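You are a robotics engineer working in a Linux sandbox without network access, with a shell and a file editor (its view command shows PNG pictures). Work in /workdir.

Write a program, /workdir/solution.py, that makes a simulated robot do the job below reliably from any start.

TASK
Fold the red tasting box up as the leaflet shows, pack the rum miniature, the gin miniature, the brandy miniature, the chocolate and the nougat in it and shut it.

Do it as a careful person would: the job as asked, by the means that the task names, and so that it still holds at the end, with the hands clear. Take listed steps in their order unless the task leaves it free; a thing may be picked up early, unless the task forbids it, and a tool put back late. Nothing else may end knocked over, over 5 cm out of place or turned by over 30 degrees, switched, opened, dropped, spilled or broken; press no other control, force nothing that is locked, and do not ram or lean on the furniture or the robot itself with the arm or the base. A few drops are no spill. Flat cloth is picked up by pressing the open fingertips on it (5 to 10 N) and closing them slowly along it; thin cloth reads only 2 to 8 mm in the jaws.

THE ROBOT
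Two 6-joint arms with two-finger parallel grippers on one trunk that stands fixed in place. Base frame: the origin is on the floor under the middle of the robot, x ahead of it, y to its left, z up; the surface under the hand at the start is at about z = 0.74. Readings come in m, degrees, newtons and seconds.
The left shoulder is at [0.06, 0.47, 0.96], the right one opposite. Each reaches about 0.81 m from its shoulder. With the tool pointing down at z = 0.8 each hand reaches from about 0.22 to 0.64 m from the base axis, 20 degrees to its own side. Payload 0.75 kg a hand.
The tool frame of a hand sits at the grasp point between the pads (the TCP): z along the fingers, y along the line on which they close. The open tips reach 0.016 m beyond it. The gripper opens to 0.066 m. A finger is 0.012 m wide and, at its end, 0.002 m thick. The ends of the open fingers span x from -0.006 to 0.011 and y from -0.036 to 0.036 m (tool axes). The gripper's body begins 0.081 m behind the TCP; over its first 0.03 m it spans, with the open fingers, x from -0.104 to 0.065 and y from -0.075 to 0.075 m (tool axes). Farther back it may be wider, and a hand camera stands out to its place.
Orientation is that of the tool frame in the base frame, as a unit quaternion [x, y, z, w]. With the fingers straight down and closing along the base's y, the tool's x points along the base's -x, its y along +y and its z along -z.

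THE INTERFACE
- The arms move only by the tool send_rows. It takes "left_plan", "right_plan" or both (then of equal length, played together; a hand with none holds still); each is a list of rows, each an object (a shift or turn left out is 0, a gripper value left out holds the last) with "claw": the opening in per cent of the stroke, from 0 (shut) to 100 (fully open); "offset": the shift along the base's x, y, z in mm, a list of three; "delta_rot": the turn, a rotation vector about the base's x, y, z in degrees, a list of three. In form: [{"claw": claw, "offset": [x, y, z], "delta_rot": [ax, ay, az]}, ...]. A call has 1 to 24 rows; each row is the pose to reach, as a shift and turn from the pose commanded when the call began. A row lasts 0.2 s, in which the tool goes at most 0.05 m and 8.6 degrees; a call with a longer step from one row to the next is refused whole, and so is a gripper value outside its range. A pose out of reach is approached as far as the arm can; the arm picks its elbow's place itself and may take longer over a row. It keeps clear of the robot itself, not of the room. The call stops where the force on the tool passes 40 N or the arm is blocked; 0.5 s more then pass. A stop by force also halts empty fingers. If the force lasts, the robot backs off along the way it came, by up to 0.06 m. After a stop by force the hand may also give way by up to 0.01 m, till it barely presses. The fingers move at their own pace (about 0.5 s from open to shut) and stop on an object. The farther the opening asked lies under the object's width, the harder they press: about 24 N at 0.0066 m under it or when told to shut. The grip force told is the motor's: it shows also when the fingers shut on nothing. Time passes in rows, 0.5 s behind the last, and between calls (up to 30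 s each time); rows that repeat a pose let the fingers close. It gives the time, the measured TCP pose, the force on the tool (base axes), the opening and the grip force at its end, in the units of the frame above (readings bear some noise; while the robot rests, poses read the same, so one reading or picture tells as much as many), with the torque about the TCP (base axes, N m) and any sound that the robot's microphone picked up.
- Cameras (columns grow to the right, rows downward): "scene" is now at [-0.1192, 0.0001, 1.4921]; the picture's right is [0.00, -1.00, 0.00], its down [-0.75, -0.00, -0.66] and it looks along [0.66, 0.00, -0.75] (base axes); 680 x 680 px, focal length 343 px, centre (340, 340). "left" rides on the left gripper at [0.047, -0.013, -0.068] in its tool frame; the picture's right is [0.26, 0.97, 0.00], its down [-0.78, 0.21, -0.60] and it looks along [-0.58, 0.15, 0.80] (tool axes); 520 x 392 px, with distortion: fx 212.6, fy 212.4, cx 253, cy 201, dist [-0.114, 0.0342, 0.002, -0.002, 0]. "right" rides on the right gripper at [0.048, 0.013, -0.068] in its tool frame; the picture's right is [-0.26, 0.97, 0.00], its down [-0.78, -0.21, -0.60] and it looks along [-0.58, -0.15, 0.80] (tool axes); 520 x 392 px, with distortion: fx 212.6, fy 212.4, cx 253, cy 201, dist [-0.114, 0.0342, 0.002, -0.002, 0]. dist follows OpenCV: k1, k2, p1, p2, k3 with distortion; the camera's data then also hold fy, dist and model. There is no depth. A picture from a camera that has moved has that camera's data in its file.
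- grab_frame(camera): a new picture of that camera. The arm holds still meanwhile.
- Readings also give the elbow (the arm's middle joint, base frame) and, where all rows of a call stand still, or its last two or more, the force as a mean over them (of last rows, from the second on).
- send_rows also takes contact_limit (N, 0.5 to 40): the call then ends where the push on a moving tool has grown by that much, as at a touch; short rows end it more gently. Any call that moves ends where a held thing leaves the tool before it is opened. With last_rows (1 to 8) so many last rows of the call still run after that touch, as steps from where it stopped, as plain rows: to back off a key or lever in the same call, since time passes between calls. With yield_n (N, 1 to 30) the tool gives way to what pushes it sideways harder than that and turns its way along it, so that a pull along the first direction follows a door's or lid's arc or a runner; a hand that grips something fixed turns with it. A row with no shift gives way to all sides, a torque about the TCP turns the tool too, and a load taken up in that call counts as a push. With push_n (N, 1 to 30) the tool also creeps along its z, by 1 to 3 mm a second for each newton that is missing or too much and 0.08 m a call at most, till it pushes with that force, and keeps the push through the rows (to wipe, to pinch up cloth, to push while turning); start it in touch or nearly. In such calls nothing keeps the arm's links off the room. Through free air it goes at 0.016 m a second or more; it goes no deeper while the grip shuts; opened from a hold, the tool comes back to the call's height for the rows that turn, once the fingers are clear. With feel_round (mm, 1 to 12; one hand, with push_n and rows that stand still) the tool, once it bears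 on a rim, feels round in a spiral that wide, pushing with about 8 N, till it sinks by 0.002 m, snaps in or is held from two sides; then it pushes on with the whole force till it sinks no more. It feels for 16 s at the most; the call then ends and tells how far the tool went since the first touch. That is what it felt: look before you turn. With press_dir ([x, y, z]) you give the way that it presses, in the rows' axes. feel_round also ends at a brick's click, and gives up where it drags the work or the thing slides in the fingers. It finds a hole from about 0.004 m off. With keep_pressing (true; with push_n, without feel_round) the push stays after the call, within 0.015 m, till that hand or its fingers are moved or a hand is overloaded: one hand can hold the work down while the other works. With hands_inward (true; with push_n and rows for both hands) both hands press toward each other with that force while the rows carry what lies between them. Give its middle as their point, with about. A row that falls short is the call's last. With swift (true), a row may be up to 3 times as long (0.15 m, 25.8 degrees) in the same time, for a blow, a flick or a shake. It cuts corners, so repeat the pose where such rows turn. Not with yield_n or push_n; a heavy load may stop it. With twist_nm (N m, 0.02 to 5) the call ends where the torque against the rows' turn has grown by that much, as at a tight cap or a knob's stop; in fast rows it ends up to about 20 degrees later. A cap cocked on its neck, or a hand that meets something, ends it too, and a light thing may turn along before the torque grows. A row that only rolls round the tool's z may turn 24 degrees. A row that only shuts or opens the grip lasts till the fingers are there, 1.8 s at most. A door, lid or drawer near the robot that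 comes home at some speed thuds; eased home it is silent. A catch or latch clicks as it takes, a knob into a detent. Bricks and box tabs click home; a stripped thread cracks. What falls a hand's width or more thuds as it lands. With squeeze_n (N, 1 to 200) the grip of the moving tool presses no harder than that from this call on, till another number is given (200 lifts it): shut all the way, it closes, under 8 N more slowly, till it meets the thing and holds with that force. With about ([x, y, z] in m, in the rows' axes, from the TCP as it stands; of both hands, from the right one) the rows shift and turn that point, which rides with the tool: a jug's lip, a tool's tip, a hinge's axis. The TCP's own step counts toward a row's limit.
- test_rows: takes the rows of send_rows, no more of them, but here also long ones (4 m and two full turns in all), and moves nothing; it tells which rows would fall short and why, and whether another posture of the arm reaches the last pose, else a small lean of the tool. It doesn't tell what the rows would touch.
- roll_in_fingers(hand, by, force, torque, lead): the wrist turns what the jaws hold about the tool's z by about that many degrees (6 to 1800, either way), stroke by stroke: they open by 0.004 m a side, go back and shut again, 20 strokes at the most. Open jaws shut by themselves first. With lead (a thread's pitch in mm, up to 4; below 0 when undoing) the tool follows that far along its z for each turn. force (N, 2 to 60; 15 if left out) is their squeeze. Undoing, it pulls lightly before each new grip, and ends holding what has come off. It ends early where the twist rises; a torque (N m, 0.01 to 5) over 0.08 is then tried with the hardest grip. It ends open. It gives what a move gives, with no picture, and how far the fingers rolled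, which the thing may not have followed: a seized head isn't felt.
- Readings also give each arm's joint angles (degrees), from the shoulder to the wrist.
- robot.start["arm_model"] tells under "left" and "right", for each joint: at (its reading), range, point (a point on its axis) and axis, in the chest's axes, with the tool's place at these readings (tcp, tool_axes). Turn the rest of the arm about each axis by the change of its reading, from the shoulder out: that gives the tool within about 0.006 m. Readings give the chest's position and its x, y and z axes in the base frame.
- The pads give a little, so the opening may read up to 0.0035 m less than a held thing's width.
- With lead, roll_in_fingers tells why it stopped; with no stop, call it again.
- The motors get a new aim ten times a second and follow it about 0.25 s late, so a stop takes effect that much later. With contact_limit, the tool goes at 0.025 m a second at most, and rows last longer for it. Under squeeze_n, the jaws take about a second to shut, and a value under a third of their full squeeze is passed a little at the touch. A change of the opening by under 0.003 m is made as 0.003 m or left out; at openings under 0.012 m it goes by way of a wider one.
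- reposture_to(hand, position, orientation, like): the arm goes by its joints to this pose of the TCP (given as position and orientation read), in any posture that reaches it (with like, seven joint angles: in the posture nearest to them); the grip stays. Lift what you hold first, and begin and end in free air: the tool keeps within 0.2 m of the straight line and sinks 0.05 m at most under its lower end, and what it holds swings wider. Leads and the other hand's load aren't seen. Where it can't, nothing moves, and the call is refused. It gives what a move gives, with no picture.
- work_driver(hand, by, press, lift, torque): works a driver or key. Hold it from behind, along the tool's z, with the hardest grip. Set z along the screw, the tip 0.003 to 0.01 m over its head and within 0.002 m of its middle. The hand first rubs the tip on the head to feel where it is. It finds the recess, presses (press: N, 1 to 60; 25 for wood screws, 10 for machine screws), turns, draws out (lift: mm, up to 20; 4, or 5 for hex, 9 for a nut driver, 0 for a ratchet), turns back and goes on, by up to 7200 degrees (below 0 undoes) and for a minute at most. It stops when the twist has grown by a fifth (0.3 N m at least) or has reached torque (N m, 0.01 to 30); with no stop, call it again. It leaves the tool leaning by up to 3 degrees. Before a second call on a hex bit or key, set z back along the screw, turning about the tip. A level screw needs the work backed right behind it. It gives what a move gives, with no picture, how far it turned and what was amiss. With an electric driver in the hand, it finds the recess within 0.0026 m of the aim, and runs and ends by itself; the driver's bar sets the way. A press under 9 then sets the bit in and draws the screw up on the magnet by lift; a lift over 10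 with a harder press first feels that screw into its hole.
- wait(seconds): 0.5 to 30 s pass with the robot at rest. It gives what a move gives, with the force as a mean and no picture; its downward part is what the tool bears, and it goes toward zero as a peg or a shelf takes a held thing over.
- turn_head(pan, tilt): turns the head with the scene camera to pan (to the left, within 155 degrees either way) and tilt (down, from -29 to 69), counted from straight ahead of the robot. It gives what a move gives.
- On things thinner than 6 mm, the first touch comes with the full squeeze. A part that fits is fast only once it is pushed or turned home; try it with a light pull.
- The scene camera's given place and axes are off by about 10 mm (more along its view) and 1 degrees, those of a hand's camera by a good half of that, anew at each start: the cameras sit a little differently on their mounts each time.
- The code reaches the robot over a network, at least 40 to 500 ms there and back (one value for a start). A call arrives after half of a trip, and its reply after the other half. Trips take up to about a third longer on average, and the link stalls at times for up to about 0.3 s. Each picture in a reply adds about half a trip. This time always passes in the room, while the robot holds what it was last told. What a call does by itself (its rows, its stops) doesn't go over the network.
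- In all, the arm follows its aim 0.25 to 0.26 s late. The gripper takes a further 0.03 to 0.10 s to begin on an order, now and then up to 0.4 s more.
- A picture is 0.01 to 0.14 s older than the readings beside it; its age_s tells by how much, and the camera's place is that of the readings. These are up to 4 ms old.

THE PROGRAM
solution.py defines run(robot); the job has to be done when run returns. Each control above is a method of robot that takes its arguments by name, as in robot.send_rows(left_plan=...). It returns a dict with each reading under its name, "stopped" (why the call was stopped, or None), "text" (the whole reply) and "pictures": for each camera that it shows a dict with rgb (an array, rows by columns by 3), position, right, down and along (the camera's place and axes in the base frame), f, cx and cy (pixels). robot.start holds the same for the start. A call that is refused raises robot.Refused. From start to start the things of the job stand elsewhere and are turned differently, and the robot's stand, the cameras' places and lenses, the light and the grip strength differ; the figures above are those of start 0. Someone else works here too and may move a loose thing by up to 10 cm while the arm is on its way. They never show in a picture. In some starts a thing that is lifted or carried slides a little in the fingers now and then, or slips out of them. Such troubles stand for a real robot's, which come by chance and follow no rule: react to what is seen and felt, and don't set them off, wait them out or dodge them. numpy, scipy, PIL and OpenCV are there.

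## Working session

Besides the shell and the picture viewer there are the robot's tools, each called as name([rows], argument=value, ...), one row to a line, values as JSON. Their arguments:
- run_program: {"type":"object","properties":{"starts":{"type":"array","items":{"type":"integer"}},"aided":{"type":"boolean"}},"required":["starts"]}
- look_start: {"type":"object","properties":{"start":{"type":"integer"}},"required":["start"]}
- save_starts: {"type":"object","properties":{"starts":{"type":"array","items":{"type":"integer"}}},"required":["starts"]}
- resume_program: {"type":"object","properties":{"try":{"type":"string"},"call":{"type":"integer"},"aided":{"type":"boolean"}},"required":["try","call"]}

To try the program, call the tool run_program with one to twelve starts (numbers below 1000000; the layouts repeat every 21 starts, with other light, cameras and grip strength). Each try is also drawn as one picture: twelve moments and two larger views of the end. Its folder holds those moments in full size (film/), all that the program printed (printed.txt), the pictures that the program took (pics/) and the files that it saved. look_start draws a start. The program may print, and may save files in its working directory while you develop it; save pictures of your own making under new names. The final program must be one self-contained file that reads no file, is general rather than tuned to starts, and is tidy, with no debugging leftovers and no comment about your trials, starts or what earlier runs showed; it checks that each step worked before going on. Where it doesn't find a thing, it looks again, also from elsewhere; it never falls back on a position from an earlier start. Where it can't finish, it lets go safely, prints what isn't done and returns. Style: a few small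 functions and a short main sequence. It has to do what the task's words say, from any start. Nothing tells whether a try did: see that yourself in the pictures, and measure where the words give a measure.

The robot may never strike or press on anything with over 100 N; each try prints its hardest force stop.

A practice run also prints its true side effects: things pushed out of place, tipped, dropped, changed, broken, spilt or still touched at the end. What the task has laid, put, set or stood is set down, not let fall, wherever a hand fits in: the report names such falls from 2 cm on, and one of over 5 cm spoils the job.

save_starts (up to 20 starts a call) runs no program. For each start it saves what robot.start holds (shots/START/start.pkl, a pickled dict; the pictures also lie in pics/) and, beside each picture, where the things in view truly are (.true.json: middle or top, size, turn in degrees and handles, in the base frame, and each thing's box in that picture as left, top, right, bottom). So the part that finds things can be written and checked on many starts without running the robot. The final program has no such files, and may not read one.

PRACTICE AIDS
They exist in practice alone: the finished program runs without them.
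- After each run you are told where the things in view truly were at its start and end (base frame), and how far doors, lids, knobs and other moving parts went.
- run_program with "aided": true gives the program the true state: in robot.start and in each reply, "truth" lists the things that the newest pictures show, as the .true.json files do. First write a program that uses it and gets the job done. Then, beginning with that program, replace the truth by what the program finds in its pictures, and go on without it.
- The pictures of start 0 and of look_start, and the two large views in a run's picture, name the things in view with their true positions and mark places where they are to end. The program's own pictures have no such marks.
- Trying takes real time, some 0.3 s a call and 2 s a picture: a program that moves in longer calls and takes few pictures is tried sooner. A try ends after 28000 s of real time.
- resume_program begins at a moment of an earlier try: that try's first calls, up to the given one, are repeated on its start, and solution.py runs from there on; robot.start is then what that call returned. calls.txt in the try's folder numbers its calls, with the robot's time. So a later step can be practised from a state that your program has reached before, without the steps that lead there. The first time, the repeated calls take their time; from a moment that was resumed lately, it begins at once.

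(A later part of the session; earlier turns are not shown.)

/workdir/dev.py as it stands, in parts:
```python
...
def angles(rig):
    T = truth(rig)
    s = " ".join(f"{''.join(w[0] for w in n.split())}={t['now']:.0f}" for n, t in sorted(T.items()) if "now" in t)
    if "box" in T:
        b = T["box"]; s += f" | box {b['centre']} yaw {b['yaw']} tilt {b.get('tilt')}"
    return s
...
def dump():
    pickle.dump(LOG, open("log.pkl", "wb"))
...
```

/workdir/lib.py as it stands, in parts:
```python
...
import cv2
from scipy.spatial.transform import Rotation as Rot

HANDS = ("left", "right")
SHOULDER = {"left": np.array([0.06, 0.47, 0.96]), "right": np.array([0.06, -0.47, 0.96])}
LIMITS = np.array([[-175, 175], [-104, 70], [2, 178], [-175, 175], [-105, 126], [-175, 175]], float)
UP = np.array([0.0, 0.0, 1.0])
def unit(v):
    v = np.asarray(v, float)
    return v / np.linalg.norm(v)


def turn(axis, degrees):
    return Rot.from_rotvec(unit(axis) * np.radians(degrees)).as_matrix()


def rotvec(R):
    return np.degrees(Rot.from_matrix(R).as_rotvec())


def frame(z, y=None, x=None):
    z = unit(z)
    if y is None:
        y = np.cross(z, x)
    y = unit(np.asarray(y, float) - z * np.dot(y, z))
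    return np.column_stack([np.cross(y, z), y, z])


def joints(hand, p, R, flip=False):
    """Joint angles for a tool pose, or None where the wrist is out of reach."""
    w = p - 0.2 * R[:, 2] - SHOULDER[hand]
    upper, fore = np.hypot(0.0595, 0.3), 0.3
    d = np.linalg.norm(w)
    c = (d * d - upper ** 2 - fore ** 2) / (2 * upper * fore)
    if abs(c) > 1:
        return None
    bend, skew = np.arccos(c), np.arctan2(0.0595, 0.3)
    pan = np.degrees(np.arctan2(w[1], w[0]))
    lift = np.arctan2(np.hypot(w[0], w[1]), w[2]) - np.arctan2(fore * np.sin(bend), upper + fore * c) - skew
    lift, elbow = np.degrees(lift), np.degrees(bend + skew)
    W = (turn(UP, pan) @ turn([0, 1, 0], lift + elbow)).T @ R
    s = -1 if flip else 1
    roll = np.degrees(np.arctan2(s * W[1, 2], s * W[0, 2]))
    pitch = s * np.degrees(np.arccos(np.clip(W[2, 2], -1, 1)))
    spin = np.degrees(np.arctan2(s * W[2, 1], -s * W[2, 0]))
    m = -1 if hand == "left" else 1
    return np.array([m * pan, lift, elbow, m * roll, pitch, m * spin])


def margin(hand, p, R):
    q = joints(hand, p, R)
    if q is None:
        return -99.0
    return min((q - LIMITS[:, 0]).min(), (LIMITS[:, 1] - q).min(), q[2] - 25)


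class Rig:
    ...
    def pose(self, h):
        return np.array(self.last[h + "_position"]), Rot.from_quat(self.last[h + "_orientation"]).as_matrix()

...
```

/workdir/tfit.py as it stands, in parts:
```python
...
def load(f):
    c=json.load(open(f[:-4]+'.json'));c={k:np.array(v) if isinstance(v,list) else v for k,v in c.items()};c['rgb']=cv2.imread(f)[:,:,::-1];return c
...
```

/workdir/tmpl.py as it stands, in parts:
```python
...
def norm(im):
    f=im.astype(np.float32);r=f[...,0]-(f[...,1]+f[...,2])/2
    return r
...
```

```bash
cd /workdir; ls runs/009*/; cat > an1.py <<'EOF'
from lib import *
import pickle,glob,sys
np.set_printoptions(precision=2,suppress=True,linewidth=200)
D=pickle.load(open(glob.glob('runs/009*/data.pkl')[0],'rb'))
prev=None
for h,k,cmd,r,pic in D[:34]:
    q=np.delete(r[h+'_joint angles'],2);qc=joints(h,*cmd)
    if prev is not None: print(h[0],k[:3],'q',np.round(q),'dq',q-prev,'err',qc-q)
    prev=q
EOF
python3 an1.py
```

```text
calls.txt
data.pkl
film
film.png
pics
printed.txt
solution.py
l sma q [ 30.  29. 104.  31.  44. -18.] dq [ 0.   0.   0.1 -0.8 -0.7 -0.1] err [ 0.06 -0.64  0.03 -0.04 -0.31  0.32]
l sma q [ 30.  29. 106.  33.  42. -20.] dq [ 0.   0.   2.   2.1 -1.2 -2.3] err [-0.33 -1.48  0.06  0.55 -0.16 -0.44]
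l sma q [ 30.  29. 105.  31.  44. -18.] dq [ 0.1  0.  -1.  -2.   1.3  2.3] err [ 0.31 -1.53 -1.11 -0.06  0.51  0.41]
l sma q [ 30.  30. 103.  32.  46. -17.] dq [ 0.1  0.5 -1.5  0.6  2.3  0.1] err [-0.26 -0.29 -0.96  0.43  0.25  0.05]
l wai q [ 30.  30. 103.  32.  46. -17.] dq [-0.1  0.1 -0.1  0.1  0.1  0. ] err [-0.16 -0.39 -0.86  0.33  0.15  0.05]
l big q [ 44.  39.  72.  -2.  61. -18.] dq [ 14.4   9.  -31.  -33.4  15.   -0.6] err [ 0.01 -0.32 -1.32 -0.26  0.12 -0.57]
l sma q [ 44.  39.  73.  -1.  59. -18.] dq [ 0.3  0.1  0.9  0.3 -1.8 -0.1] err [ 0.26 -1.63  0.19  0.35 -0.42 -0.02]
l sma q [ 44.  40.  69.  -2.  64. -19.] dq [ 0.   1.  -3.7 -0.8  4.4 -0.9] err [ 0.07 -0.52 -0.99 -0.15  0.09 -0.18]
l sma q [ 44.  40.  69.  -0.  63. -20.] dq [-0.7  0.   0.   1.7 -1.  -0.8] err [-0.25 -0.75 -0.81  0.36  0.04 -0.07]
l sma q [ 45.  39.  73.  -2.  60. -19.] dq [ 1.1 -0.3  3.5 -2.  -2.4  0.8] err [ 0.31 -2.31  0.16 -0.47 -0.57  0.72]
l wai q [ 45.  39.  73.  -3.  60. -19.] dq [ 0.  -0.3  0.5 -0.2 -0.4  0.1] err [ 0.31 -2.01 -0.34 -0.27 -0.17  0.62]
l big q [ 62.  46.  63. -14.  62. -46.] dq [ 17.1   6.9  -9.8 -11.3   2.2 -27.2] err [ 0.11 -0.52 -1.12 -0.38 -0.05 -0.31]
l sma q [ 62.  46.  65. -15.  62. -47.] dq [ 0.2  0.   1.3 -0.9 -0.6 -0.5] err [ 0.28 -1.85 -0.19 -0.05  0.03 -0.43]
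l sma q [ 62.  46.  63. -15.  62. -47.] dq [ 0.1  0.  -1.6 -0.3  0.6  0. ] err [ 0.35 -0.79 -1.   -0.36 -0.03  0.19]
l sma q [ 61.  47.  63. -14.  62. -47.] dq [-0.8  0.6 -0.3  1.6  0.3  0. ] err [-0.33 -0.58 -0.96  0.25  0.01 -0.08]
l sma q [ 61.  47.  63. -13.  62. -49.] dq [ 0.   0.   0.   0.4 -0.5 -2.1] err [-0.27 -0.95 -0.84 -0.01 -0.09 -0.35]
l wai q [ 61.  47.  63. -13.  62. -49.] dq [-0.1  0.  -0.1  0.   0.   0. ] err [-0.17 -0.95 -0.74 -0.01 -0.09 -0.35]
l big q [ 56.  46.  65. -19.  60. -32.] dq [-5.6 -0.2  2.1 -5.7 -1.5 17.2] err [-0.17 -2.28 -0.29 -0.1  -0.14  0.1 ]
l sma q [ 54.  46.  65. -17.  59. -33.] dq [-1.2 -0.1  0.   1.6 -1.  -1.3] err [-0.28 -1.49 -0.81  0.2   0.   -0.44]
l sma q [ 56.  46.  65. -19.  62. -31.] dq [ 1.4  0.   0.  -2.1  2.1  1.5] err [ 0.22 -1.85 -0.71 -0.35  0.31  0.3 ]
l sma q [ 56.  46.  66. -18.  60. -32.] dq [ 0.  -0.1  1.3  0.8 -1.9 -0.9] err [-0.45 -2.28 -0.21  0.42  0.05 -0.44]
l sma q [ 57.  42.  70. -20.  59. -29.] dq [ 0.8 -4.2  3.9 -1.4 -0.9  3.4] err [ 0.12 -2.16 -0.33 -0.27  0.08  0.3 ]
l wai q [ 57.  42.  70. -20.  59. -29.] dq [ 0.  -0.1  0.1 -0.1  0.   0.2] err [ 0.12 -2.06 -0.43 -0.17  0.08  0.1 ]
l big q [ 62.  48.  60. -20.  72.  -3.] dq [ 5.4  6.3 -9.6  0.5 12.9 25.6] err [ 0.02 -0.37 -1.44  0.26  0.25  0.09]
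l sma q [ 62.  49.  59. -19.  72.  -1.] dq [ 0.3  0.7 -1.4  0.1  0.2  1.6] err [ 0.29 -0.6  -0.85 -0.26 -0.08  0.35]
l sma q [ 62.  49.  60. -20.  71.  -1.] dq [ 0.   0.1  1.2 -0.1 -0.9  0.1] err [-0.22 -1.98 -0.27  0.1   0.08 -0.15]
l sma q [ 62.  49.  59. -20.  72.  -3.] dq [ 0.  -0.1 -1.3  0.   0.6 -1.4] err [ 0.11 -0.73 -1.42 -0.4   0.37 -0.55]
l sma q [ 62.  48.  65. -21.  68.  -1.] dq [ 0.  -0.8  5.9 -1.3 -3.6  1.4] err [-0.07 -2.29 -0.23 -0.42  0.24  0.58]
l big q [ 53.  37.  84. -12.  58. -56.] dq [ -9.1 -10.9  19.5   8.3  -9.4 -54.6] err [-0.22 -2.02 -0.06  0.22  0.04 -0.55]
l sma q [ 54.  37.  83. -12.  61. -56.] dq [ 0.6  0.  -1.6  0.1  2.9  0. ] err [ 0.17 -0.88 -1.39  0.03  0.54  0.02]
l sma q [ 52.  33.  91. -12.  55. -56.] dq [-1.5 -4.3  7.9 -0.1 -6.2 -0.2] err [-0.08 -1.89  0.14 -0.2  -0.53 -0.08]
l sma q [ 54.  35.  87. -12.  58. -57.] dq [ 1.2  1.9 -3.3  0.3  2.5 -0.7] err [ 0.27 -0.15 -1.51 -0.08  0.47 -0.1 ]
l sma q [ 54.  36.  82. -12.  61. -58.] dq [ 0.   1.7 -5.   0.5  3.4 -1. ] err [-0.05 -0.4  -1.28  0.27  0.06 -0.41]
```

```bash
cd /workdir; cat > vis.py <<'EOF'

# ---------------------------------------------------------------- seeing
TABLE = 0.74
BOARD = 0.0015


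def mirrored(half):
    return half + [(-x, y) for x, y in half[::-1]]


def blank_panels():
    """name -> (parent, a point on the crease, direction away from it, outline), in mm on the flat blank."""
    panels = {
        "bottom": (None, (0, 0), (0, 1), mirrored([(101.5, -76.5), (101.5, 76.5)])),
        "front": ("bottom", (0, -76.5), (0, -1), mirrored([(102.6, -124), (102.6, -76.5)])),
        "rim": ("front", (0, -124), (0, -1), mirrored([(98.5, -131), (99, -124)])),
        "inner": ("rim", (0, -131), (0, -1), mirrored(
            [(38.3, -177.1), (40.3, -180), (71.4, -180), (73.4, -177.1), (95.8, -177.1), (98.5, -131)])),
        "back": ("bottom", (0, 76.5), (0, 1), mirrored([(101, 76.5), (101, 124)])),
        "lid": ("back", (0, 124), (0, 1), mirrored([(97.3, 124), (97.3, 268.3)])),
        "flap": ("lid", (0, 268.3), (0, 1), mirrored([(92.2, 268.3), (80.3, 307.7)])),
    }
    for s, tag in ((1, "+"), (-1, "-")):
        for name, parent, crease, away, outline in (
            ("side", "bottom", (101.5, 0), (1, 0), [(101.5, -73.5), (149.3, -73.5), (149.3, 73.5), (101.5, 73.5)]),
            ("fore", "side" + tag, (126, -73.5), (0, -1),
             [(104.8, -132.9), (137.4, -132.9), (147.4, -112.6), (147.4, -73.5), (104.8, -73.5)]),
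            ("hind", "side" + tag, (126, 73.5), (0, 1),
             [(104.8, 73.5), (147.4, 73.5), (147.4, 109.1), (137.4, 129.1), (104.8, 129.1)]),
            ("wing", "lid", (97.3, 200), (1, 0),
             [(97.3, 131.2), (107.6, 134.4), (118.4, 143.8), (127.7, 157.3), (136.8, 175.3), (136.8, 245.9), (97.3, 261.4)]),
        ):
            panels[name + tag] = (parent, (s * crease[0], crease[1]), (s * away[0], away[1]),
                                  [(s * x, y) for x, y in outline[::s]])
    return panels


def rim_samples(outline, gap=4.0):
    """Points along an anticlockwise outline and the outward normal at each."""
    points, normals = [], []
    for a, b in zip(np.array(outline, float), np.roll(outline, -1, 0)):
        n = int(np.linalg.norm(b - a) / gap)
        points += [(*(a + (b - a) * (i + 0.5) / n) / 1000, 0) for i in range(n)]
        normals += [(*unit([b[1] - a[1], a[0] - b[0]]), 0)] * n
    return np.array(points), np.array(normals)


PANELS = blank_panels()
HINGES = list(PANELS)[1:]
RIMS = {name: rim_samples(panel[3]) for name, panel in PANELS.items()}


def panel_poses(box):
    """box = [x, y, yaw, hinge angles...] -> name: (origin, axes) that carry flat-blank points into the base frame."""
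    poses = {"bottom": (np.array([box[0], box[1], TABLE + BOARD]), turn(UP, box[2]))}
    for name, angle in zip(HINGES, box[3:]):
        parent, crease, away, _ = PANELS[name]
        o, R = poses[parent]
        pivot, fold = np.array([*crease, 0]) / 1000, turn([away[1], -away[0], 0], angle)
        poses[name] = (o + R @ (pivot - fold @ pivot), R @ fold)
    return poses


def project(pic, q):
    """Pixels of points given in the camera's frame; NaN outside its cone."""
    z = np.where(q[:, 2] > 0.005, q[:, 2], np.nan)
    x, y = q[:, 0] / z, q[:, 1] / z
    k1, k2, p1, p2 = pic.get("dist", np.zeros(5))[:4]
    r2 = x * x + y * y
    g = np.where(r2 < 4, 1 + k1 * r2 + k2 * r2 * r2, np.nan)
    return np.column_stack([(x * g + 2 * p1 * x * y + p2 * (r2 + 2 * x * x)) * pic["f"] + pic["cx"] - 0.5,
                            (y * g + p1 * (r2 + 2 * y * y) + 2 * p2 * x * y) * pic.get("fy", pic["f"]) + pic["cy"] - 0.5])


def sample(image, pixels, fill=np.nan):
    at = np.nan_to_num(pixels, nan=-9)
    return map_coordinates(image, [at[..., 1], at[..., 0]], order=1, cval=fill, output=np.float32)


def find_edges(field, at, normal, reach, least):
    """Along each normal, the nearby place where the field falls most steeply (NaN where it doesn't)."""
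    s = np.arange(-reach - 1.5, reach + 1.6, 0.5)
    profile = sample(field, at[:, None] + normal[:, None] * s[:, None])
    fall, s = np.nan_to_num(profile[:, :-4] - profile[:, 4:], nan=-999), s[2:-2]
    peak = (fall[:, 1:-1] >= fall[:, :-2]) & (fall[:, 1:-1] >= fall[:, 2:]) & (np.minimum(fall[:, :-2], fall[:, 2:]) > -999)
    k = 1 + (peak * fall[:, 1:-1] * np.exp(-0.5 * (s[1:-1] / reach) ** 2)).argmax(1)
    rows = np.arange(len(k))
    a, b, c = (fall[rows, k + j] for j in (-1, 0, 1))
    offset = s[k] + 0.25 * (a - c) / np.minimum(a - 2 * b + c, -1e-6)
    return np.where(peak[rows, k - 1] & (b > least), offset, np.nan)


def fit_edges(pic, model, measure, mean, cov, reaches, start=None):
    """Robust update of an estimate (mean, cov) so that a model's edges lie on those of a picture.

    model(x) gives edge points and tangents in the camera's frame, measure(x, pixels, normals, reach) how far along
    its normal each edge really lies. Returns the estimate, its covariance and which points agree with it."""
    x, prior = np.array(mean if start is None else start, float), np.linalg.inv(cov)
    probes = np.diag(np.sqrt(np.diag(cov)) * 1e-3)
    for reach in reaches:
        points, tangents = model(x)
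        at = project(pic, points)
        along = project(pic, points + 1e-4 * tangents) - at
        normal = along[:, ::-1] * [-1, 1] / np.linalg.norm(along, axis=1)[:, None]
        offset = measure(x, at, normal, reach)
        ok = np.isfinite(offset)
        J = np.column_stack([((project(pic, model(x + e)[0][ok]) - at[ok]) * normal[ok]).sum(1) / e.sum() for e in probes])
        J, r, step = np.nan_to_num(J), offset[ok], np.zeros(len(x))
        for scale in reach * np.array([0.6, 0.4, 0.25, 0.25]):
            w = (1 + ((r - J @ step) / scale) ** 2) ** -2 / (2 * scale) ** 2
            info = prior + J.T @ (J * w[:, None])
            step = np.linalg.solve(info, J.T @ (w * r) + prior @ (mean - x))
        x = x + step
    ok[ok] = np.abs(r - J @ step) < 1.0
    return x, np.linalg.inv(info), ok


def nudged(pose, error):
    """A pose moved by error = [shift in m, turn in degrees about its own origin]."""
    return pose[0] + error[:3], Rot.from_rotvec(np.radians(error[3:])).as_matrix() @ pose[1]


def camera_pose(pic):
    return np.array(pic["position"]), frame(pic["along"], y=pic["down"])


def finger_edges(opening):
    """Points and tangents along the two fingers' outlines as a hand camera sees them, in the tool frame."""
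    points, tangents = [], []
    for s in (1, -1):
        for a, b, n in (((15.28, 15.09, -14), (9.11, 2.37, 16), 20), ((9.11, 0, 16), (-0.57, 0, 16.05), 4),
                        ((-0.57, 0, 16.05), (-18.57, 4.95, -34), 25)):
            a, b = ((np.array(v) / 1000 + [0, opening / 2, 0]) * [1, s, 1] for v in (a, b))
            points += [a + (b - a) * (i + 0.8) / (n + 0.6) for i in range(n)]
            tangents += [s * unit(b - a)] * n
    return np.array(points), np.array(tangents)


def find_mount(pic, nominal, opening):
    """Where a hand's camera really sits in the tool frame, from the outline of the open fingers."""
    points, tangents = finger_edges(opening)
    field = -60 * np.log(pic["rgb"].max(2).astype(np.float32) + 30)

    def model(x):
        p, R = nudged(nominal, x)
        return (points - p) @ R, tangents @ R

    x, _, ok = fit_edges(pic, model, lambda x, at, n, reach: find_edges(field, at, n, reach, 9), np.zeros(6),
                         np.diag(np.square([0.004, 0.004, 0.006, 0.3, 0.3, 0.3])), (30, 24, 16, 9, 5, 3, 2))
    return nudged(nominal, x), ok.mean()


def redness(pic):
    """How red each pixel is; NaN on and beside the robot's black parts, which hide edges."""
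    rgb = pic["rgb"].astype(np.float32)
    red = rgb[..., 0] - rgb[..., 1:].mean(2)
    size = 7 if "dist" in pic else 3
    dark = cv2.morphologyEx(((rgb.max(2) < 85) & (red < 20)).astype(np.uint8), cv2.MORPH_OPEN, np.ones((size, size)))
    return np.where(cv2.dilate(dark, np.ones((size, size))) > 0, np.nan, red)


def box_edges(box, eye):
    """Points and tangents along all panels' rims, in the frame of a camera at eye = (place, axes)."""
    points, tangents = [], []
    for name, (o, R) in panel_poses(box).items():
        at, out = RIMS[name]
        facing = np.sign((eye[0] - o) @ R[:, 2])
        points.append((o + at @ R.T + facing * BOARD / 2 * R[:, 2] - eye[0]) @ eye[1])
        tangents.append(facing * np.cross(UP, out) @ R.T @ eye[1])
    return np.vstack(points), np.vstack(tangents)


def silhouette(pic, at):
    mask = np.zeros(pic["rgb"].shape[:2], np.uint8)
    for rim in np.split(at, np.cumsum([len(r[0]) for r in RIMS.values()])[:-1]):
        rim = rim[np.isfinite(rim[:, 0])]
        if len(rim) > 2:
            cv2.fillPoly(mask, [np.round(rim * 16).astype(np.int32)], 1, shift=4)
    return cv2.morphologyEx(mask, cv2.MORPH_CLOSE, np.ones((3, 3)))


def outline_measure(pic):
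    field = redness(pic)

    def measure(x, at, normal, reach):
        free = sample(silhouette(pic, at), at + 2.5 * normal, 1) < 0.5
        return np.where(free, find_edges(field, at, normal, reach, 18), np.nan)
    return measure
EOF
sed -i 's/^from scipy.spatial.transform import Rotation as Rot/from scipy.ndimage import map_coordinates\nfrom scipy.spatial.transform import Rotation as Rot/' lib.py
sed -i 's/cat lib.py dev.py/cat lib.py vis.py dev.py/' mk
cat > an2.py <<'EOF'
exec(open('lib.py').read()+open('vis.py').read())
import pickle,glob,sys,time
np.set_printoptions(precision=2,suppress=True,linewidth=200)
def mount(d,h):
    p=np.array(d[h+'_position']);R=Rot.from_quat(d[h+'_orientation']).as_matrix();c,C=camera_pose(d['pictures'][h])
    nom=((c-p)@R,R.T@C);m,q=find_mount(d['pictures'][h],nom,d[h+'_grip_width']);return m,q,nom
for s in range(21):
    d=pickle.load(open(f'shots/{s}/start.pkl','rb'));print(s,[round(mount(d,h)[1],2) for h in HANDS],end='; ')
d=pickle.load(open('shots/19/start.pkl','rb'));M={h:mount(d,h) for h in HANDS}
print()
D=pickle.load(open(glob.glob('runs/009*/data.pkl')[0],'rb'))
box=np.r_[0.399,-0.024,-4.4,np.zeros(len(HINGES))];out=[]
for h,k,cmd,r,pic in D:
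    if pic is None: continue
    m,_,nom=M[h];c,C=camera_pose(pic);R=C@nom[1].T;p=c-R@nom[0]
    def model(x):
        tp,tR=nudged((p,R),x);return box_edges(box,(tp+tR@m[0],tR@m[1]))
    t=time.time()
    x,cov,ok=fit_edges(pic,model,outline_measure(pic),np.zeros(6),np.diag(np.square([.008]*3+[3]*3)),(30,24,16,9,5,3,2))
    print(h[0],k[:3],np.round(joints(h,p,R)),x*[1e3,1e3,1e3,1,1,1],'tool',x[3:]@R,ok.sum(),'dq',joints(h,*nudged((p,R),x))-joints(h,p,R))
    out.append((h,p,R,x,cov))
pickle.dump(out,open('err19.pkl','wb'));print(time.time()-t)
EOF
python3 an2.py
```

```text
0 [np.float64(1.0), np.float64(0.98)]; 1 [np.float64(0.98), np.float64(0.98)]; 2 [np.float64(1.0), np.float64(0.91)]; 3 [np.float64(1.0), np.float64(1.0)]; 4 [np.float64(1.0), np.float64(1.0)]; 5 [np.float64(1.0), np.float64(0.93)]; 6 [np.float64(0.76), np.float64(1.0)]; 7 [np.float64(1.0), np.float64(0.95)]; 8 [np.float64(0.97), np.float64(0.98)]; 9 [np.float64(1.0), np.float64(1.0)]; 10 [np.float64(1.0), np.float64(0.89)]; 11 [np.float64(1.0), np.float64(0.98)]; 12 [np.float64(0.95), np.float64(0.99)]; 13 [np.float64(1.0), np.float64(0.96)]; 14 [np.float64(0.7), np.float64(0.93)]; 15 [np.float64(1.0), np.float64(1.0)]; 16 [np.float64(1.0), np.float64(1.0)]; 17 [np.float64(1.0), np.float64(0.97)]; 18 [np.float64(0.98), np.float64(1.0)]; 19 [np.float64(1.0), np.float64(1.0)]; 20 [np.float64(0.99), np.float64(0.99)]; 
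l big [ 29.  29. 103.  32.  44. -17.] [-0.6   0.09 -1.98  1.02  1.08  0.79] tool [-0.58  1.01 -1.22] 109 dq [ 0.23  0.54 -0.79 -1.31  0.93  2.45]
l sma [ 30.  30. 103.  32.  46. -17.] [ 0.3  -0.04 -1.98  1.13  1.25  0.86] tool [-0.57  1.16 -1.38] 125 dq [ 0.18  0.75 -1.16 -1.37  1.25  2.64]
l big [ 44.  39.  72.  -2.  61. -18.] [ 2.1   0.78 -1.3   0.93  0.    1.62] tool [-0.62  0.94 -1.49] 141 dq [ 0.12  0.77 -1.2  -1.    1.15  2.06]
l sma [ 45.  39.  73.  -3.  60. -19.] [ 2.    0.88 -1.11  0.95  0.03  1.59] tool [-0.55  1.   -1.46] 145 dq [ 0.1   0.76 -1.22 -0.95  1.25  2.  ]
l big [ 62.  46.  63. -14.  62. -46.] [ 2.14 -0.1  -1.09  0.63 -0.41  1.69] tool [-0.01  1.15 -1.45] 137 dq [ 0.13  0.94 -1.51 -0.87  1.39  1.84]
l sma [ 61.  47.  63. -13.  62. -48.] [ 1.99  0.01 -1.    0.66 -0.34  1.69] tool [ 0.09  1.14 -1.45] 135 dq [ 0.13  0.92 -1.52 -0.83  1.44  1.83]
l big [ 56.  46.  65. -19.  61. -31.] [ 2.56  0.63 -0.65  0.43 -0.41  1.65] tool [-0.29  0.97 -1.43] 163 dq [ 0.04  0.76 -1.21 -0.77  1.14  1.7 ]
l sma [ 57.  42.  70. -20.  59. -28.] [ 2.7   0.72 -0.79  0.33 -0.42  1.56] tool [-0.34  0.87 -1.36] 154 dq [ 0.01  0.65 -0.96 -0.76  0.9   1.66]
l big [ 62.  48.  60. -20.  72.  -3.] [ 3.49  0.78  0.46  0.43 -0.96  1.71] tool [-0.97  0.64 -1.63] 162 dq [ 0.    0.7  -1.19 -0.99  1.08  1.77]
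l sma [ 62.  48.  65. -21.  68.  -1.] [ 4.    0.5  -0.04  0.4  -0.95  1.62] tool [-0.95  0.61 -1.55] 168 dq [-0.04  0.77 -1.24 -0.96  1.03  1.71]
l big [ 53.  37.  84. -13.  59. -56.] [ 2.3   1.02 -0.79  0.83 -0.37  1.48] tool [ 0.26  1.05 -1.36] 200 dq [ 0.03  0.65 -0.94 -0.78  1.1   1.74]
l big [ 40.  38.  78.  -3.  55. -62.] [ 0.58  0.48 -1.31  0.89  0.32  1.5 ] tool [ 0.48  1.01 -1.37] 202 dq [ 0.19  0.67 -1.05 -0.82  1.29  2.01]
l big [ 40.  29.  91.  -3.  51. -12.] [ 1.76  0.6  -1.32  0.85  0.06  1.4 ] tool [-0.65  0.82 -1.26] 143 dq [ 0.16  0.64 -0.88 -1.03  0.94  2.05]
l big [ 48.  56.  49.   1.  67. -60.] [ 1.87  1.1  -1.41  1.06  0.28  1.64] tool [ 0.46  1.07 -1.58] 129 dq [ 0.03  1.19 -2.17 -0.76  1.92  1.91]
l big [ 51.  31.  99. -21.  24.  81.] [ 2.89  1.32 -1.41  0.53  0.25  1.25] tool [-0.96 -0.29 -0.95] 105 dq [-0.09  0.54 -0.87 -0.67  1.19  1.43]
l big [ 45.  24. 101.   4.  50. -21.] [ 1.81  1.08 -1.48  1.07  0.21  1.28] tool [-0.4   1.01 -1.28] 236 dq [ 0.05  0.65 -0.86 -0.95  1.02  1.94]
l big [54. 34. 88.  7. 49. 15.] [ 2.63  1.69 -2.07  1.13  0.08  1.29] tool [-1.05  0.55 -1.24] 168 dq [-0.04  0.65 -0.91 -1.16  1.07  1.99]
l big [52. 34. 84. 19. 42. 24.] [ 1.84  1.07 -3.32  1.16  0.54  1.03] tool [-1.14  0.41 -1.11] 138 dq [ 0.    0.75 -1.03 -1.35  1.12  2.16]
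l big [47. 35. 90. 31. 42. 15.] [ 0.29  1.31 -2.79  1.25  0.9   0.91] tool [-1.09  0.58 -1.3 ] 157 dq [ 0.05  0.58 -0.84 -1.45  1.08  2.49]
r big [ 34.  25. 108.  25.  46.   7.] [-1.01  1.36 -1.57 -1.67 -0.17  5.33] tool [ 2.02  1.72 -4.92] 148 dq [ 0.81  1.12 -2.05 -2.78  2.53 -1.99]
r sma [ 33.  25. 106.  24.  51.   7.] [-0.83  1.09 -1.82 -1.61 -0.24  5.2 ] tool [ 2.17  1.58 -4.75] 164 dq [ 0.87  1.14 -1.99 -2.69  2.34 -2.  ]
r big [ 33.  33.  82.   8.  64. -71.] [ 0.3   0.77 -0.66 -2.72 -0.32  4.31] tool [-0.72  2.88 -4.15] 260 dq [ 1.05  1.16 -2.13 -2.82  2.41 -1.83]
r sma [ 33.  34.  82.   8.  65. -71.] [ 0.22  0.8  -0.61 -2.68 -0.32  4.32] tool [-0.69  2.92 -4.12] 262 dq [ 1.08  1.14 -2.11 -2.85  2.39 -1.77]
r big [ 50.  41.  70.   4.  60. -27.] [ 0.29  1.72  0.71 -2.45 -1.13  4.  ] tool [ 1.06  2.06 -4.23] 177 dq [ 0.81  1.15 -2.47 -2.33  2.59 -2.27]
r sma [ 50.  42.  72.   4.  58. -27.] [ 0.46  2.16  0.19 -2.48 -1.    4.1 ] tool [ 0.92  2.08 -4.33] 166 dq [ 0.79  1.28 -2.66 -2.26  2.73 -2.33]
r big [62. 52. 59.  3. 59.  1.] [ 0.29  0.86  2.47 -1.94 -1.34  4.05] tool [ 1.43  1.23 -4.29] 137 dq [ 0.52  0.96 -2.58 -1.79  2.81 -2.84]
r sma [62. 55. 55.  4. 62.  2.] [ 0.13  1.72  1.79 -1.92 -1.47  3.91] tool [ 1.7   1.14 -4.12] 146 dq [ 0.66  1.26 -3.03 -2.02  2.9  -2.49]
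r big [ 50.  59.  36.  -6.  79. -63.] [-0.33  1.54  1.84 -2.92 -1.19  2.77] tool [ 0.05  2.76 -3.17] 186 dq [ 0.97  2.4  -4.96 -2.57  3.83 -2.1 ]
r sma [ 49.  64.  30.  -6.  83. -65.] [-0.63  1.27  2.21 -2.92 -1.07  2.65] tool [-0.02  2.82 -2.96] 201 dq [ 0.98  3.27 -6.74 -2.6   4.73 -2.24]
r big [ 53.  46.  65.  13.  67. -16.] [-0.06  0.35 -0.16 -1.91 -1.2   4.18] tool [ 1.56  2.03 -4.  ] 155 dq [ 0.74  1.2  -2.6  -2.38  2.69 -2.11]
r big [ 58.  60.  38. -22.  73.  48.] [ 1.39  2.52  5.21 -2.61 -1.34  2.56] tool [ 1.76 -1.07 -3.3 ] 89 dq [ 0.65  1.76 -4.01 -1.91  2.85 -3.04]
r big [ 44.  21. 109.  16.  37. -46.] [-1.63  2.69 -0.98 -2.17 -0.66  5.04] tool [-0.49  1.94 -5.15] 257 dq [ 0.81  0.9  -1.77 -2.35  2.36 -2.38]
r big [ 51.  43.  71. -19.  45.  43.] [ 0.87  4.43  2.52 -2.91 -1.31  3.57] tool [ 1.31 -0.29 -4.59] 119 dq [ 0.71  0.94 -2.19 -1.53  2.05 -3.2 ]
r big [52. 53. 48. -9. 63. 64.] [ 0.62  2.1   2.39 -2.69 -1.55  3.13] tool [ 1.48 -1.3  -3.94] 141 dq [ 0.73  1.23 -2.75 -2.13  2.34 -2.56]
r big [ 45.  12. 119.  19.  30.  36.] [-0.71  2.61 -1.16 -1.85 -0.83  5.15] tool [ 1.3   0.97 -5.29] 185 dq [ 0.44  0.89 -1.57 -1.63  2.06 -3.38]
r big [ 45.  35.  82. -13.  58. -55.] [ 2.15  2.55  1.65 -2.99 -0.68  3.83] tool [ 0.29  2.33 -4.31] 268 dq [ 0.92  1.07 -2.03 -2.39  2.18 -2.38]
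r big [ 53.  33.  88.  10.  51. -72.] [-0.2   1.13  0.35 -2.19 -1.1   4.59] tool [-0.94  2.09 -4.67] 184 dq [ 0.77  0.91 -2.04 -2.41  2.52 -2.32]
r big [ 54.  54.  57. -28.  62. -25.] [ 0.94  5.19  4.72 -3.05 -1.23  2.98] tool [ 1.62  1.55 -3.84] 159 dq [ 0.95  1.31 -2.9  -2.06  2.48 -2.77]
0.08591485023498535
```

```bash
cd /workdir
python3 - <<'EOF'
s=open('lib.py').read()
s=s.replace('''def margin(hand''','''def links(hand, q):
    """A point on each joint's axis and the axis, then the tool's pose, for joint angles q."""
    m = -1 if hand == "left" else 1
    p, R, points, axes = SHOULDER[hand], np.eye(3), [], []
    for angle, axis, link in zip(q, ([0, 0, m], [0, 1, 0], [0, 1, 0], [0, 0, m], [0, 1, 0], [0, 0, m]),
                                 ([0, 0, 0], [0.0595, 0, 0.3], [0, 0, 0.2], [0, 0, 0.1], [0, 0, 0.1], [0, 0, 0.1])):
        points.append(p)
        axes.append(R @ axis)
        R = R @ turn(axis, angle)
        p = p + R @ link
    return np.array(points), np.array(axes), (p, R)


def margin(hand''')
s=s.replace('''    return Rot.from_rotvec(unit(axis) * np.radians(degrees)).as_matrix()''','''    return cv2.Rodrigues(unit(axis) * np.radians(degrees))[0]''')
open('lib.py','w').write(s)
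EOF
cat > an3.py <<'EOF'
exec(open('lib.py').read()+open('vis.py').read())
import pickle,glob,sys,time
from scipy.optimize import least_squares
np.set_printoptions(precision=2,suppress=True,linewidth=200)
def grav(h,q):
    P,A,(p,R)=links(h,q)
    ms=[(1,P[1]*.3+P[2]*.7,0.8),(2,P[3],0.85),(4,P[4]+0.09*R[:,2],0.75),(5,p-0.11*R[:,2]-0.06*R[:,0],0.1)]
    return np.array([sum(np.cross(c-P[j],[0,0,-9.8*m])@A[j] for k,c,m in ms if k>=j) for j in range(6)])
D=pickle.load(open(glob.glob('runs/009*/data.pkl')[0],'rb'))
prev={};rows=[]
for h,k,cmd,r,pic in D:
    q=joints(h,np.array(r[h+'_position']),Rot.from_quat(r[h+'_orientation']).as_matrix());qc=joints(h,*cmd)
    if h in prev and k!='wait': rows.append((h,k,q-prev[h],qc-q,grav(h,q)))
    prev[h]=q
for h in HANDS:
  for kind in ('big','small'):
    for j in range(6):
        S=[r for r in rows if r[0]==h and r[1]==kind and abs(r[2][j])>0.4]
        A=np.array([[r[4][j],np.sign(r[2][j])] for r in S]);b=np.array([r[3][j] for r in S]);x=np.linalg.lstsq(A,b,rcond=1e-2)[0]
        print(h,kind,j,len(S),x,'res',round(np.std(A@x-b),2),'g',np.round([A[:,0].min(),A[:,0].max()],1))
E=pickle.load(open('err19.pkl','rb'))
def f(x,sag):
    out=[]
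    for h,p,R,e,cov in E:
        q=joints(h,p,R);P,Q=links(h,q+x[:6]*(h=='left')+x[6:12]*(h=='right')+sag*grav(h,q)*np.r_[0,x[15:19],0])[2]
        tp,tR=nudged((p,R),e);G=turn(UP,x[14]);c=np.array([.399,-.024,0]);tp=c+G@(tp-c)+np.r_[x[12:14],x[19]]/1000;tR=G@tR
        out.append(np.r_[(tp-P)*1000,rotvec(tR@Q.T)*4])
    return np.array(out)
for sag in (0,1):
    x=least_squares(lambda x:np.r_[f(x,sag).ravel(),x/30],np.zeros(20)).x;print(x,f(x,sag).std(0)/[1,1,1,4,4,4])
EOF
python3 an3.py
```

```text
left big 0 12 [0.   0.14] res 0.09 g [0. 0.]
left big 1 10 [-0.13  0.86] res 0.09 g [ 7.4 10.4]
left big 2 13 [-0.19  0.47] res 0.31 g [3.5 4.1]
left big 3 13 [-0.45  0.2 ] res 0.23 g [-0.2  0.2]
left big 4 12 [0.27 0.07] res 0.13 g [0.  0.3]
left big 5 13 [0.76 0.32] res 0.15 g [-0.  0.]
left small 0 26 [0.   0.21] res 0.09 g [0. 0.]
left small 1 20 [-0.14  0.85] res 0.11 g [ 7.3 10.3]
left small 2 38 [-0.16  0.54] res 0.2 g [3.1 4.1]
left small 3 38 [-0.61  0.15] res 0.21 g [-0.2  0.2]
left small 4 47 [-0.09  0.15] res 0.24 g [0.  0.3]
left small 5 40 [-2.72  0.27] res 0.24 g [-0.  0.]
right big 0 11 [0.   0.17] res 0.14 g [0. 0.]
right big 1 13 [-0.12  0.87] res 0.15 g [ 6.1 10.7]
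right big 2 13 [-0.18  0.62] res 0.28 g [3.4 4.3]
right big 3 13 [-1.21  0.19] res 0.23 g [-0.2  0.3]
right big 4 13 [0.99 0.07] res 0.21 g [0.  0.3]
right big 5 13 [-5.24  0.53] res 0.26 g [-0.  0.]
right small 0 30 [0.   0.22] res 0.11 g [0. 0.]
right small 1 24 [-0.14  0.89] res 0.18 g [ 5.9 10.8]
right small 2 47 [-0.14  0.54] res 0.3 g [3.2 4.3]
right small 3 41 [-0.61  0.28] res 0.19 g [-0.2  0.3]
right small 4 47 [-0.53  0.07] res 0.29 g [0.  0.3]
right small 5 43 [-6.42  0.41] res 0.23 g [-0.  0.]
[ 0.65 -0.02  0.07 -1.01  0.74  2.39  1.33 -0.07 -0.4  -2.48  1.7  -1.54 -6.53 -0.94 -0.18  0.    0.    0.    0.    1.12] [0.71 0.63 0.61 0.15 0.13 0.1 ]
[ 0.53  0.68  0.03 -0.99  0.76  2.27  1.19  0.65 -0.44 -2.44  1.71 -1.71 -5.05 -0.99 -0.16 -0.04 -0.07  0.27 -0.41 -0.55] [0.67 0.56 0.57 0.14 0.13 0.1 ]
```

```bash
cd /workdir
python3 - <<'EOF'
s=open('lib.py').read()
s=s[:s.index('def joints(')]
s+='''def joints(hand, p, R, near=(0, 0, 0, 0, 60, 0)):
    """Joint angles for a tool pose, in the wrist posture nearest to near; None if the arm is too short."""
    w = p - 0.2 * R[:, 2] - SHOULDER[hand]
    upper, fore, skew = np.hypot(0.0595, 0.3), 0.3, np.arctan2(0.0595, 0.3)
    c = (w @ w - upper ** 2 - fore ** 2) / (2 * upper * fore)
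    if abs(c) > 1:
        return None
    bend = np.arccos(c)
    lift = np.arctan2(np.hypot(w[0], w[1]), w[2]) - np.arctan2(fore * np.sin(bend), upper + fore * c) - skew
    pan, lift, elbow = np.degrees([np.arctan2(w[1], w[0]), lift, bend + skew])
    W = (turn(UP, pan) @ turn([0, 1, 0], lift + elbow)).T @ R
    m = -1 if hand == "left" else 1
    wrists = np.degrees([[m * np.arctan2(s * W[1, 2], s * W[0, 2]), s * np.arccos(np.clip(W[2, 2], -1, 1)),
                          m * np.arctan2(s * W[2, 1], -s * W[2, 0])] for s in (1, -1)])
    return np.r_[m * pan, lift, elbow, min(wrists, key=lambda v: np.abs(v - near[3:]).sum())]


def links(hand, q):
    """A point on each joint's axis, the axes, and the tool's pose, for joint angles q."""
    m = -1 if hand == "left" else 1
    p, R, points, axes = SHOULDER[hand], np.eye(3), [], []
    for angle, axis, link in zip(q, ([0, 0, m], [0, 1, 0], [0, 1, 0], [0, 0, m], [0, 1, 0], [0, 0, m]),
                                 ([0, 0, 0], [0.0595, 0, 0.3], [0, 0, 0.2], [0, 0, 0.1], [0, 0, 0.1], [0, 0, 0.1])):
        points.append(p)
        axes.append(R @ axis)
        R = R @ turn(axis, angle)
        p = p + R @ link
    return np.array(points), np.array(axes), (p, R)


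def joint_torques(hand, q, force, at):
    points, axes, _ = links(hand, q)
    return (np.cross(at - points, force) * axes).sum(1)


def droop(hand, q):
    """Degrees by which each joint sinks under the arm's own weight."""
    points, axes, (p, R) = links(hand, q)
    masses = ((1, 0.3 * points[1] + 0.7 * points[2], 0.8), (2, points[3], 0.85), (4, p - 0.11 * R[:, 2], 0.85))
    torque = sum((np.cross(c - points, -9.8 * m * UP) * axes).sum(1) * (np.arange(6) <= k) for k, c, m in masses)
    return torque * [0, 0.135, 0.16, 0.6, 0.2, 0]


def margin(hand, p, R):
    q = joints(hand, p, R)
    if q is None:
        return -99.0
    return min((q - LIMITS[:, 0]).min(), (LIMITS[:, 1] - q).min(), q[2] - 25)
'''
open('lib.py','w').write(s)
EOF
cat > rig.py <<'EOF'

# ---------------------------------------------------------------- the robot
FRICTION = np.array([0.22, 0.87, 0.55, 0.25, 0.15, 0.38])
NB = 3 + len(HINGES)
PART = {"box": slice(0, NB), "left": slice(NB, NB + 9), "right": slice(NB + 9, NB + 18), "scene": slice(NB + 18, NB + 24)}


class Rig:
    """The robot, with a running estimate of the box and of the arms' and cameras' errors."""

    def __init__(self, robot):
        self.robot, self.last = robot, dict(robot.start)
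        self.x = np.zeros(NB + 24)
        arm = [1, 1, 1.5, 2.5, 2.5, 3, 0.004, 0.004, 0.003]
        self.cov = np.diag(np.square(np.r_[0.01, 0.01, 2, [0.01] * len(HINGES), arm, arm, [0.01] * 3, [0.8] * 3]))
        self.cmd = {h: self.read(h) for h in HANDS}
        self.aim = {h: self.read(h) for h in HANDS}
        self.lead = {h: np.zeros(6) for h in HANDS}
        self.bias = {h: droop(h, self.q(h)) for h in HANDS}
        self.nominal, self.mount, self.seen_at = {}, {}, {h: self.q(h) for h in HANDS}
        for h in HANDS:
            pic, (p, R) = robot.start["pictures"][h], self.read(h)
            c, C = camera_pose(pic)
            self.nominal[h] = (c - p) @ R, R.T @ C
            self.mount[h], _ = find_mount(pic, self.nominal[h], self.width(h))

    @property
    def box(self):
        return self.x[PART["box"]]

    def take(self, reply):
        self.last.update(reply)
        return reply

    def read(self, h):
        return np.array(self.last[h + "_position"]), Rot.from_quat(self.last[h + "_orientation"]).as_matrix()

    def q(self, h):
        told = np.delete(self.last[h + "_joint angles"], 2)
        q = joints(h, *self.read(h), told)
        return told if q is None or np.abs(q - told).max() > 0.3 else q

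    def width(self, h):
        return self.last[h + "_grip_width"]

    def force(self, h):
        return np.array(self.last[h + "_wrist_force"])

    def true_pose(self, h, q, x=None):
        error = (self.x if x is None else x)[PART[h]]
        p, R = links(h, q + error[:6])[2]
        return p + error[6:], R

    def pose(self, h):
        return self.true_pose(h, self.q(h))

    def doubt(self, **sigmas):
        for name, sigma in sigmas.items():
            i = ["x", "y", "yaw"].index(name) if name in ("x", "y", "yaw") else 3 + HINGES.index(name)
            self.cov[i, i] += sigma ** 2

    def eye(self, camera, pic):
        """The true pose of the camera that took a picture, as a function of the estimate."""
        c, C = camera_pose(pic)
        if camera == "scene":
            return lambda x: nudged((c, C), x[PART["scene"]])
        R = C @ self.nominal[camera][1].T
        told = self.q(camera)
        q = joints(camera, c - R @ self.nominal[camera][0], R, told)
        q = told if q is None or np.abs(q - told).max() > 2 else q
        moved = min(1.0, np.abs(q - self.seen_at[camera]).max() / 15 + 0.1)
        self.cov[PART[camera], PART[camera]] += moved * np.diag(np.square([0.03] * 3 + [0.12] * 3 + [0.0005] * 3))
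        self.seen_at[camera] = q

        def pose(x):
            p, R = self.true_pose(camera, q, x)
            return p + R @ self.mount[camera][0], R @ self.mount[camera][1]
        return pose

    def look(self, camera):
        return self.take(self.robot.grab_frame(camera=camera))["pictures"][camera]

    def see(self, camera, reaches=(12, 7, 4, 2.5, 2), pic=None):
        pic = pic or self.look(camera)
        eye = self.eye(camera, pic)
        self.x, self.cov, ok = fit_edges(pic, lambda x: box_edges(x[PART["box"]], eye(x)), outline_measure(pic),
                                         self.x, self.cov, reaches)
        self.fitted = pic, eye(self.x), ok
        return ok.sum()

    def motor_angles(self, h, p, R, near):
        error = self.x[PART[h]]
        q = joints(h, p - error[6:], R, near + error[:6])
        if q is None:
            raise Failed(f"the {h} hand can't reach {np.round(p, 3)}")
        return q - error[:6]

    def rows(self, h, path, step, swing, free):
        """Commanded poses that take the true tool along a path, allowing for droop and joint friction."""
        (p0, R0), q0, out = self.aim[h], self.q(h), []
        if not free:
            q0 = self.motor_angles(h, p0, R0, q0)
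        for p, R, *claw in path:
            rv = rotvec(R @ R0.T)
            n = int(max(np.linalg.norm(p - p0) / step, np.linalg.norm(rv) / swing)) + 1
            for t in np.arange(1, n + 1) / n:
                q = self.motor_angles(h, p0 + t * (p - p0), Rot.from_rotvec(np.radians(t * rv)).as_matrix() @ R0, q0)
                self.lead[h] = np.clip(self.lead[h] + 10 * (q - q0), -FRICTION, FRICTION)
                out.append((*links(h, q - droop(h, q) + self.bias[h] + self.lead[h])[2], *claw))
                q0 = q
            p0, R0 = p, R
        self.aim[h] = p0, R0
        return out

    def move(self, step=0.03, swing=6.0, free=True, left=None, right=None, **options):
        """Plays paths [(place, axes[, claw]), ...] of true tool poses; False if the call was cut short."""
        before = {h: self.q(h) for h in HANDS}
        plans = {h: self.rows(h, path, step, swing, free) for h, path in zip(HANDS, (left, right)) if path}
        n = max(map(len, plans.values()))
        plans = {h: rows + rows[-1:] * (n - len(rows)) for h, rows in plans.items()}
        for k in range(0, n, 24):
            reply = self.take(self.robot.send_rows(**options, **{
                h + "_plan": [dict(offset=((p - self.cmd[h][0]) * 1000).tolist(), delta_rot=rotvec(R @ self.cmd[h][1].T).tolist(),
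                                   **({"claw": float(claw[0])} if claw else {})) for p, R, *claw in rows[k:k + 24]]
                for h, rows in plans.items()}))
            if reply["stopped"] or "out of reach" in reply["text"]:
                print("STOP", reply["stopped"], [l for l in reply["text"].split("\n") if "reach" in l])
                for h in plans:
                    self.cmd[h], self.aim[h] = self.read(h), self.pose(h)
                return False
            self.cmd.update({h: rows[k:k + 24][-1][:2] for h, rows in plans.items()})
        for h in plans if free else ():
            q = self.q(h)
            miss = self.motor_angles(h, *self.aim[h], q) - q
            self.bias[h] += miss * np.where(np.abs(q - before[h]) > 0.15, [0.5, 0.7, 0.5, 0.4, 0.4, 0.4], 0.2)
        return True

    def go(self, h, p, R=None, claw=None, **options):
        R = self.aim[h][1] if R is None else R
        return self.move(**{h: [(np.array(p), R) if claw is None else (np.array(p), R, claw)]}, **options)

    def settle(self, h, p=None, R=None, within=0.0012):
        for _ in range(5):
            self.go(h, self.aim[h][0] if p is None else p, R, step=0.006, swing=2)
            if np.linalg.norm(self.pose(h)[0] - self.aim[h][0]) < within:
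                break


class Failed(Exception):
    pass
EOF
cat > dev.py <<'EOF'

# ---- dev helpers
import pickle
np.set_printoptions(precision=4, suppress=True, linewidth=200)
DOWN = np.diag([-1.0, 1.0, -1.0])
TN = {"left side":"side-","right side":"side+","left front ear":"fore-","right front ear":"fore+","left back ear":"hind-","right back ear":"hind+","front wall":"front","wall top":"rim","inner wall":"inner","back wall":"back","lid":"lid","lid flap":"flap","left lid wing":"wing-","right lid wing":"wing+"}
def truth(rig):
    return {TN.get(n, n): t for t in rig.last.get("truth", []) for n in [t["name"].replace("red tasting ", "").replace("box ", "")]}
def angles(rig):
    T = truth(rig)
    s = " ".join(f"{n}={t['now']:.0f}" for n, t in sorted(T.items()) if "now" in t and abs(t["now"]) > 0.5)
    if "box" in T:
        b = T["box"]; s += f" | {b['centre']} {b['yaw']:.0f} {b.get('tilt')}"
    return s
def onbox(rig, p):
    return (p - [rig.box[0], rig.box[1], TABLE]) @ turn(UP, rig.box[2])
def say(rig, h, tag=""):
    p, R = rig.pose(h); c, C = rig.aim[h]
    print(f"{tag} {h[0]} p={np.round(onbox(rig,p)*1000,1)} e={np.round((p-c)@turn(UP, rig.box[2])*1000,1)} r={np.round(rotvec(R@C.T),1)} F={rig.force(h)} w={rig.width(h)*1000:.1f} {angles(rig)}")
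def radial(h, p, tilt=0.0, spin=0.0):
    d = np.array([p[0]-SHOULDER[h][0], p[1]-SHOULDER[h][1], 0.0]); d = unit(d)
    z = -UP*np.cos(np.radians(tilt)) + d*np.sin(np.radians(tilt))
    return frame(z, y=np.cross(UP, d)) @ turn(UP, spin)
LOG = []
_take = Rig.take
def _t(self, reply):
    r = _take(self, reply)
    LOG.append(({k: v for k, v in reply.items() if k != "pictures"}, dict(self.cmd)))
    for l in reply["text"].split("\n"):
        if "sound" in l or "heard" in l or "click" in l: print("SOUND", l)
    return r
Rig.take = _t
def dump():
    pickle.dump(LOG, open("log.pkl", "wb"))
def boxframe(rig):
    R = turn(UP, rig.box[2]); c = np.array([*rig.box[:2], TABLE])
    return (lambda *v: c + R @ np.array(v)), R
def lean(d, deg):
    return -UP*np.cos(np.radians(deg)) + unit(d)*np.sin(np.radians(deg))
_see = Rig.see
NS = [0]
def _s(self, camera, *a, **k):
    n = _see(self, camera, *a, **k)
    pic, eye, ok = self.fitted
    im = np.ascontiguousarray(pic["rgb"][:, :, ::-1]); u = project(pic, box_edges(self.box, eye)[0]); k = 1
    if camera == "scene":
        c = np.nanmean(u, 0).astype(int); c = np.clip(c, 135, 540); im = cv2.resize(im[c[1]-98:c[1]+98, c[0]-130:c[0]+130], None, fx=2, fy=2, interpolation=cv2.INTER_CUBIC); u = (u - c + [130.5, 98.5])*2 - 0.5
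    for a, o in zip(u, ok):
        if np.isfinite(a[0]) and abs(a).max() < 2000: cv2.circle(im, tuple((a*16).astype(int).tolist()), 10, (0,255,0) if o else (255,128,0), -1, cv2.LINE_AA, 4)
    NS[0] += 1
    cv2.imwrite(f"{NS[0]:03d}_{camera[0]}.jpg", im if camera == "scene" else im[::-1, ::-1])
    print(f"see{NS[0]} {camera} n={n} box={self.box[:3]}", " ".join(f"{m}={a:.0f}" for m, a in zip(HINGES, self.box[3:]) if abs(a) > 1), "| true", angles(self))
    return n
Rig.see = _s
def init_truth(rig):
    b = truth(rig)["box"]; rig.x[:3] = [*b["centre"][:2], b["yaw"]]
WIDE = (30, 22, 14, 8, 4, 2.5, 2)
EOF
sed -i 's/cat lib.py vis.py dev.py/cat lib.py vis.py rig.py dev.py/' mk
cat > e5.py <<'EOF'
def run(robot):
    rig = Rig(robot); init_truth(rig)
    for c in ("scene", "left", "right"):
        rig.see(c, WIDE, robot.start["pictures"][c])
    rig.move(left=[(np.array([0.33,0.4,1.0]), DOWN)], right=[(np.array([0.33,-0.4,1.0]), DOWN)])
    B, RB = boxframe(rig); X, Y = RB[:,0], RB[:,1]
    h = "left"
    R = frame(lean(-Y, 25), x=Y); print(joints(h, B(0.12,0.03,0.016), R))
    mid = np.array([0.0042,0,0.016])
    rig.go(h, B(0.121,0.03,0.05)-R@mid, R); say(rig,h); rig.see(h, WIDE)
    B, RB = boxframe(rig)
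    rig.go(h, B(0.121,0.03,0.015)-R@mid, R); say(rig,h); rig.see(h)
    B, RB = boxframe(rig); X, Y = RB[:,0], RB[:,1]
    R = turn(Y, 1.5) @ frame(lean(-Y, 25), x=Y)
    rig.settle(h, B(0.121,0.03,0.010)-R@mid, R); say(rig,h)
    for z in (0.006,0.003,0.0,-0.003,-0.006):
        rig.go(h, B(0.121,0.03,z)-R@mid, R, free=False); say(rig,h)
    rig.see(h)
    p0, R0 = rig.aim[h]
    rig.move(left=[(p0,R0,0)]*5, free=False, squeeze_n=5); say(rig,h); print(rig.last["left_grasp_force"])
    rig.look(h)
    piv = B(0.088,0.03,-0.006)
    for a in (4,8,12,16,22,28,35):
        T = turn(Y,-a)
        rig.go(h, piv+T@(p0-piv), T@R0, free=False); say(rig,h)
        if a in (8,22,35): rig.look(h)
    rig.look("scene")
    rig.move(left=[(*rig.aim[h],100)]*3, free=False); say(rig,h); rig.look(h)
    rig.go(h, rig.aim[h][0]+UP*0.08); say(rig,h); rig.look(h)
    dump()
EOF
./mk e5.py
```

```text
(no output)
```

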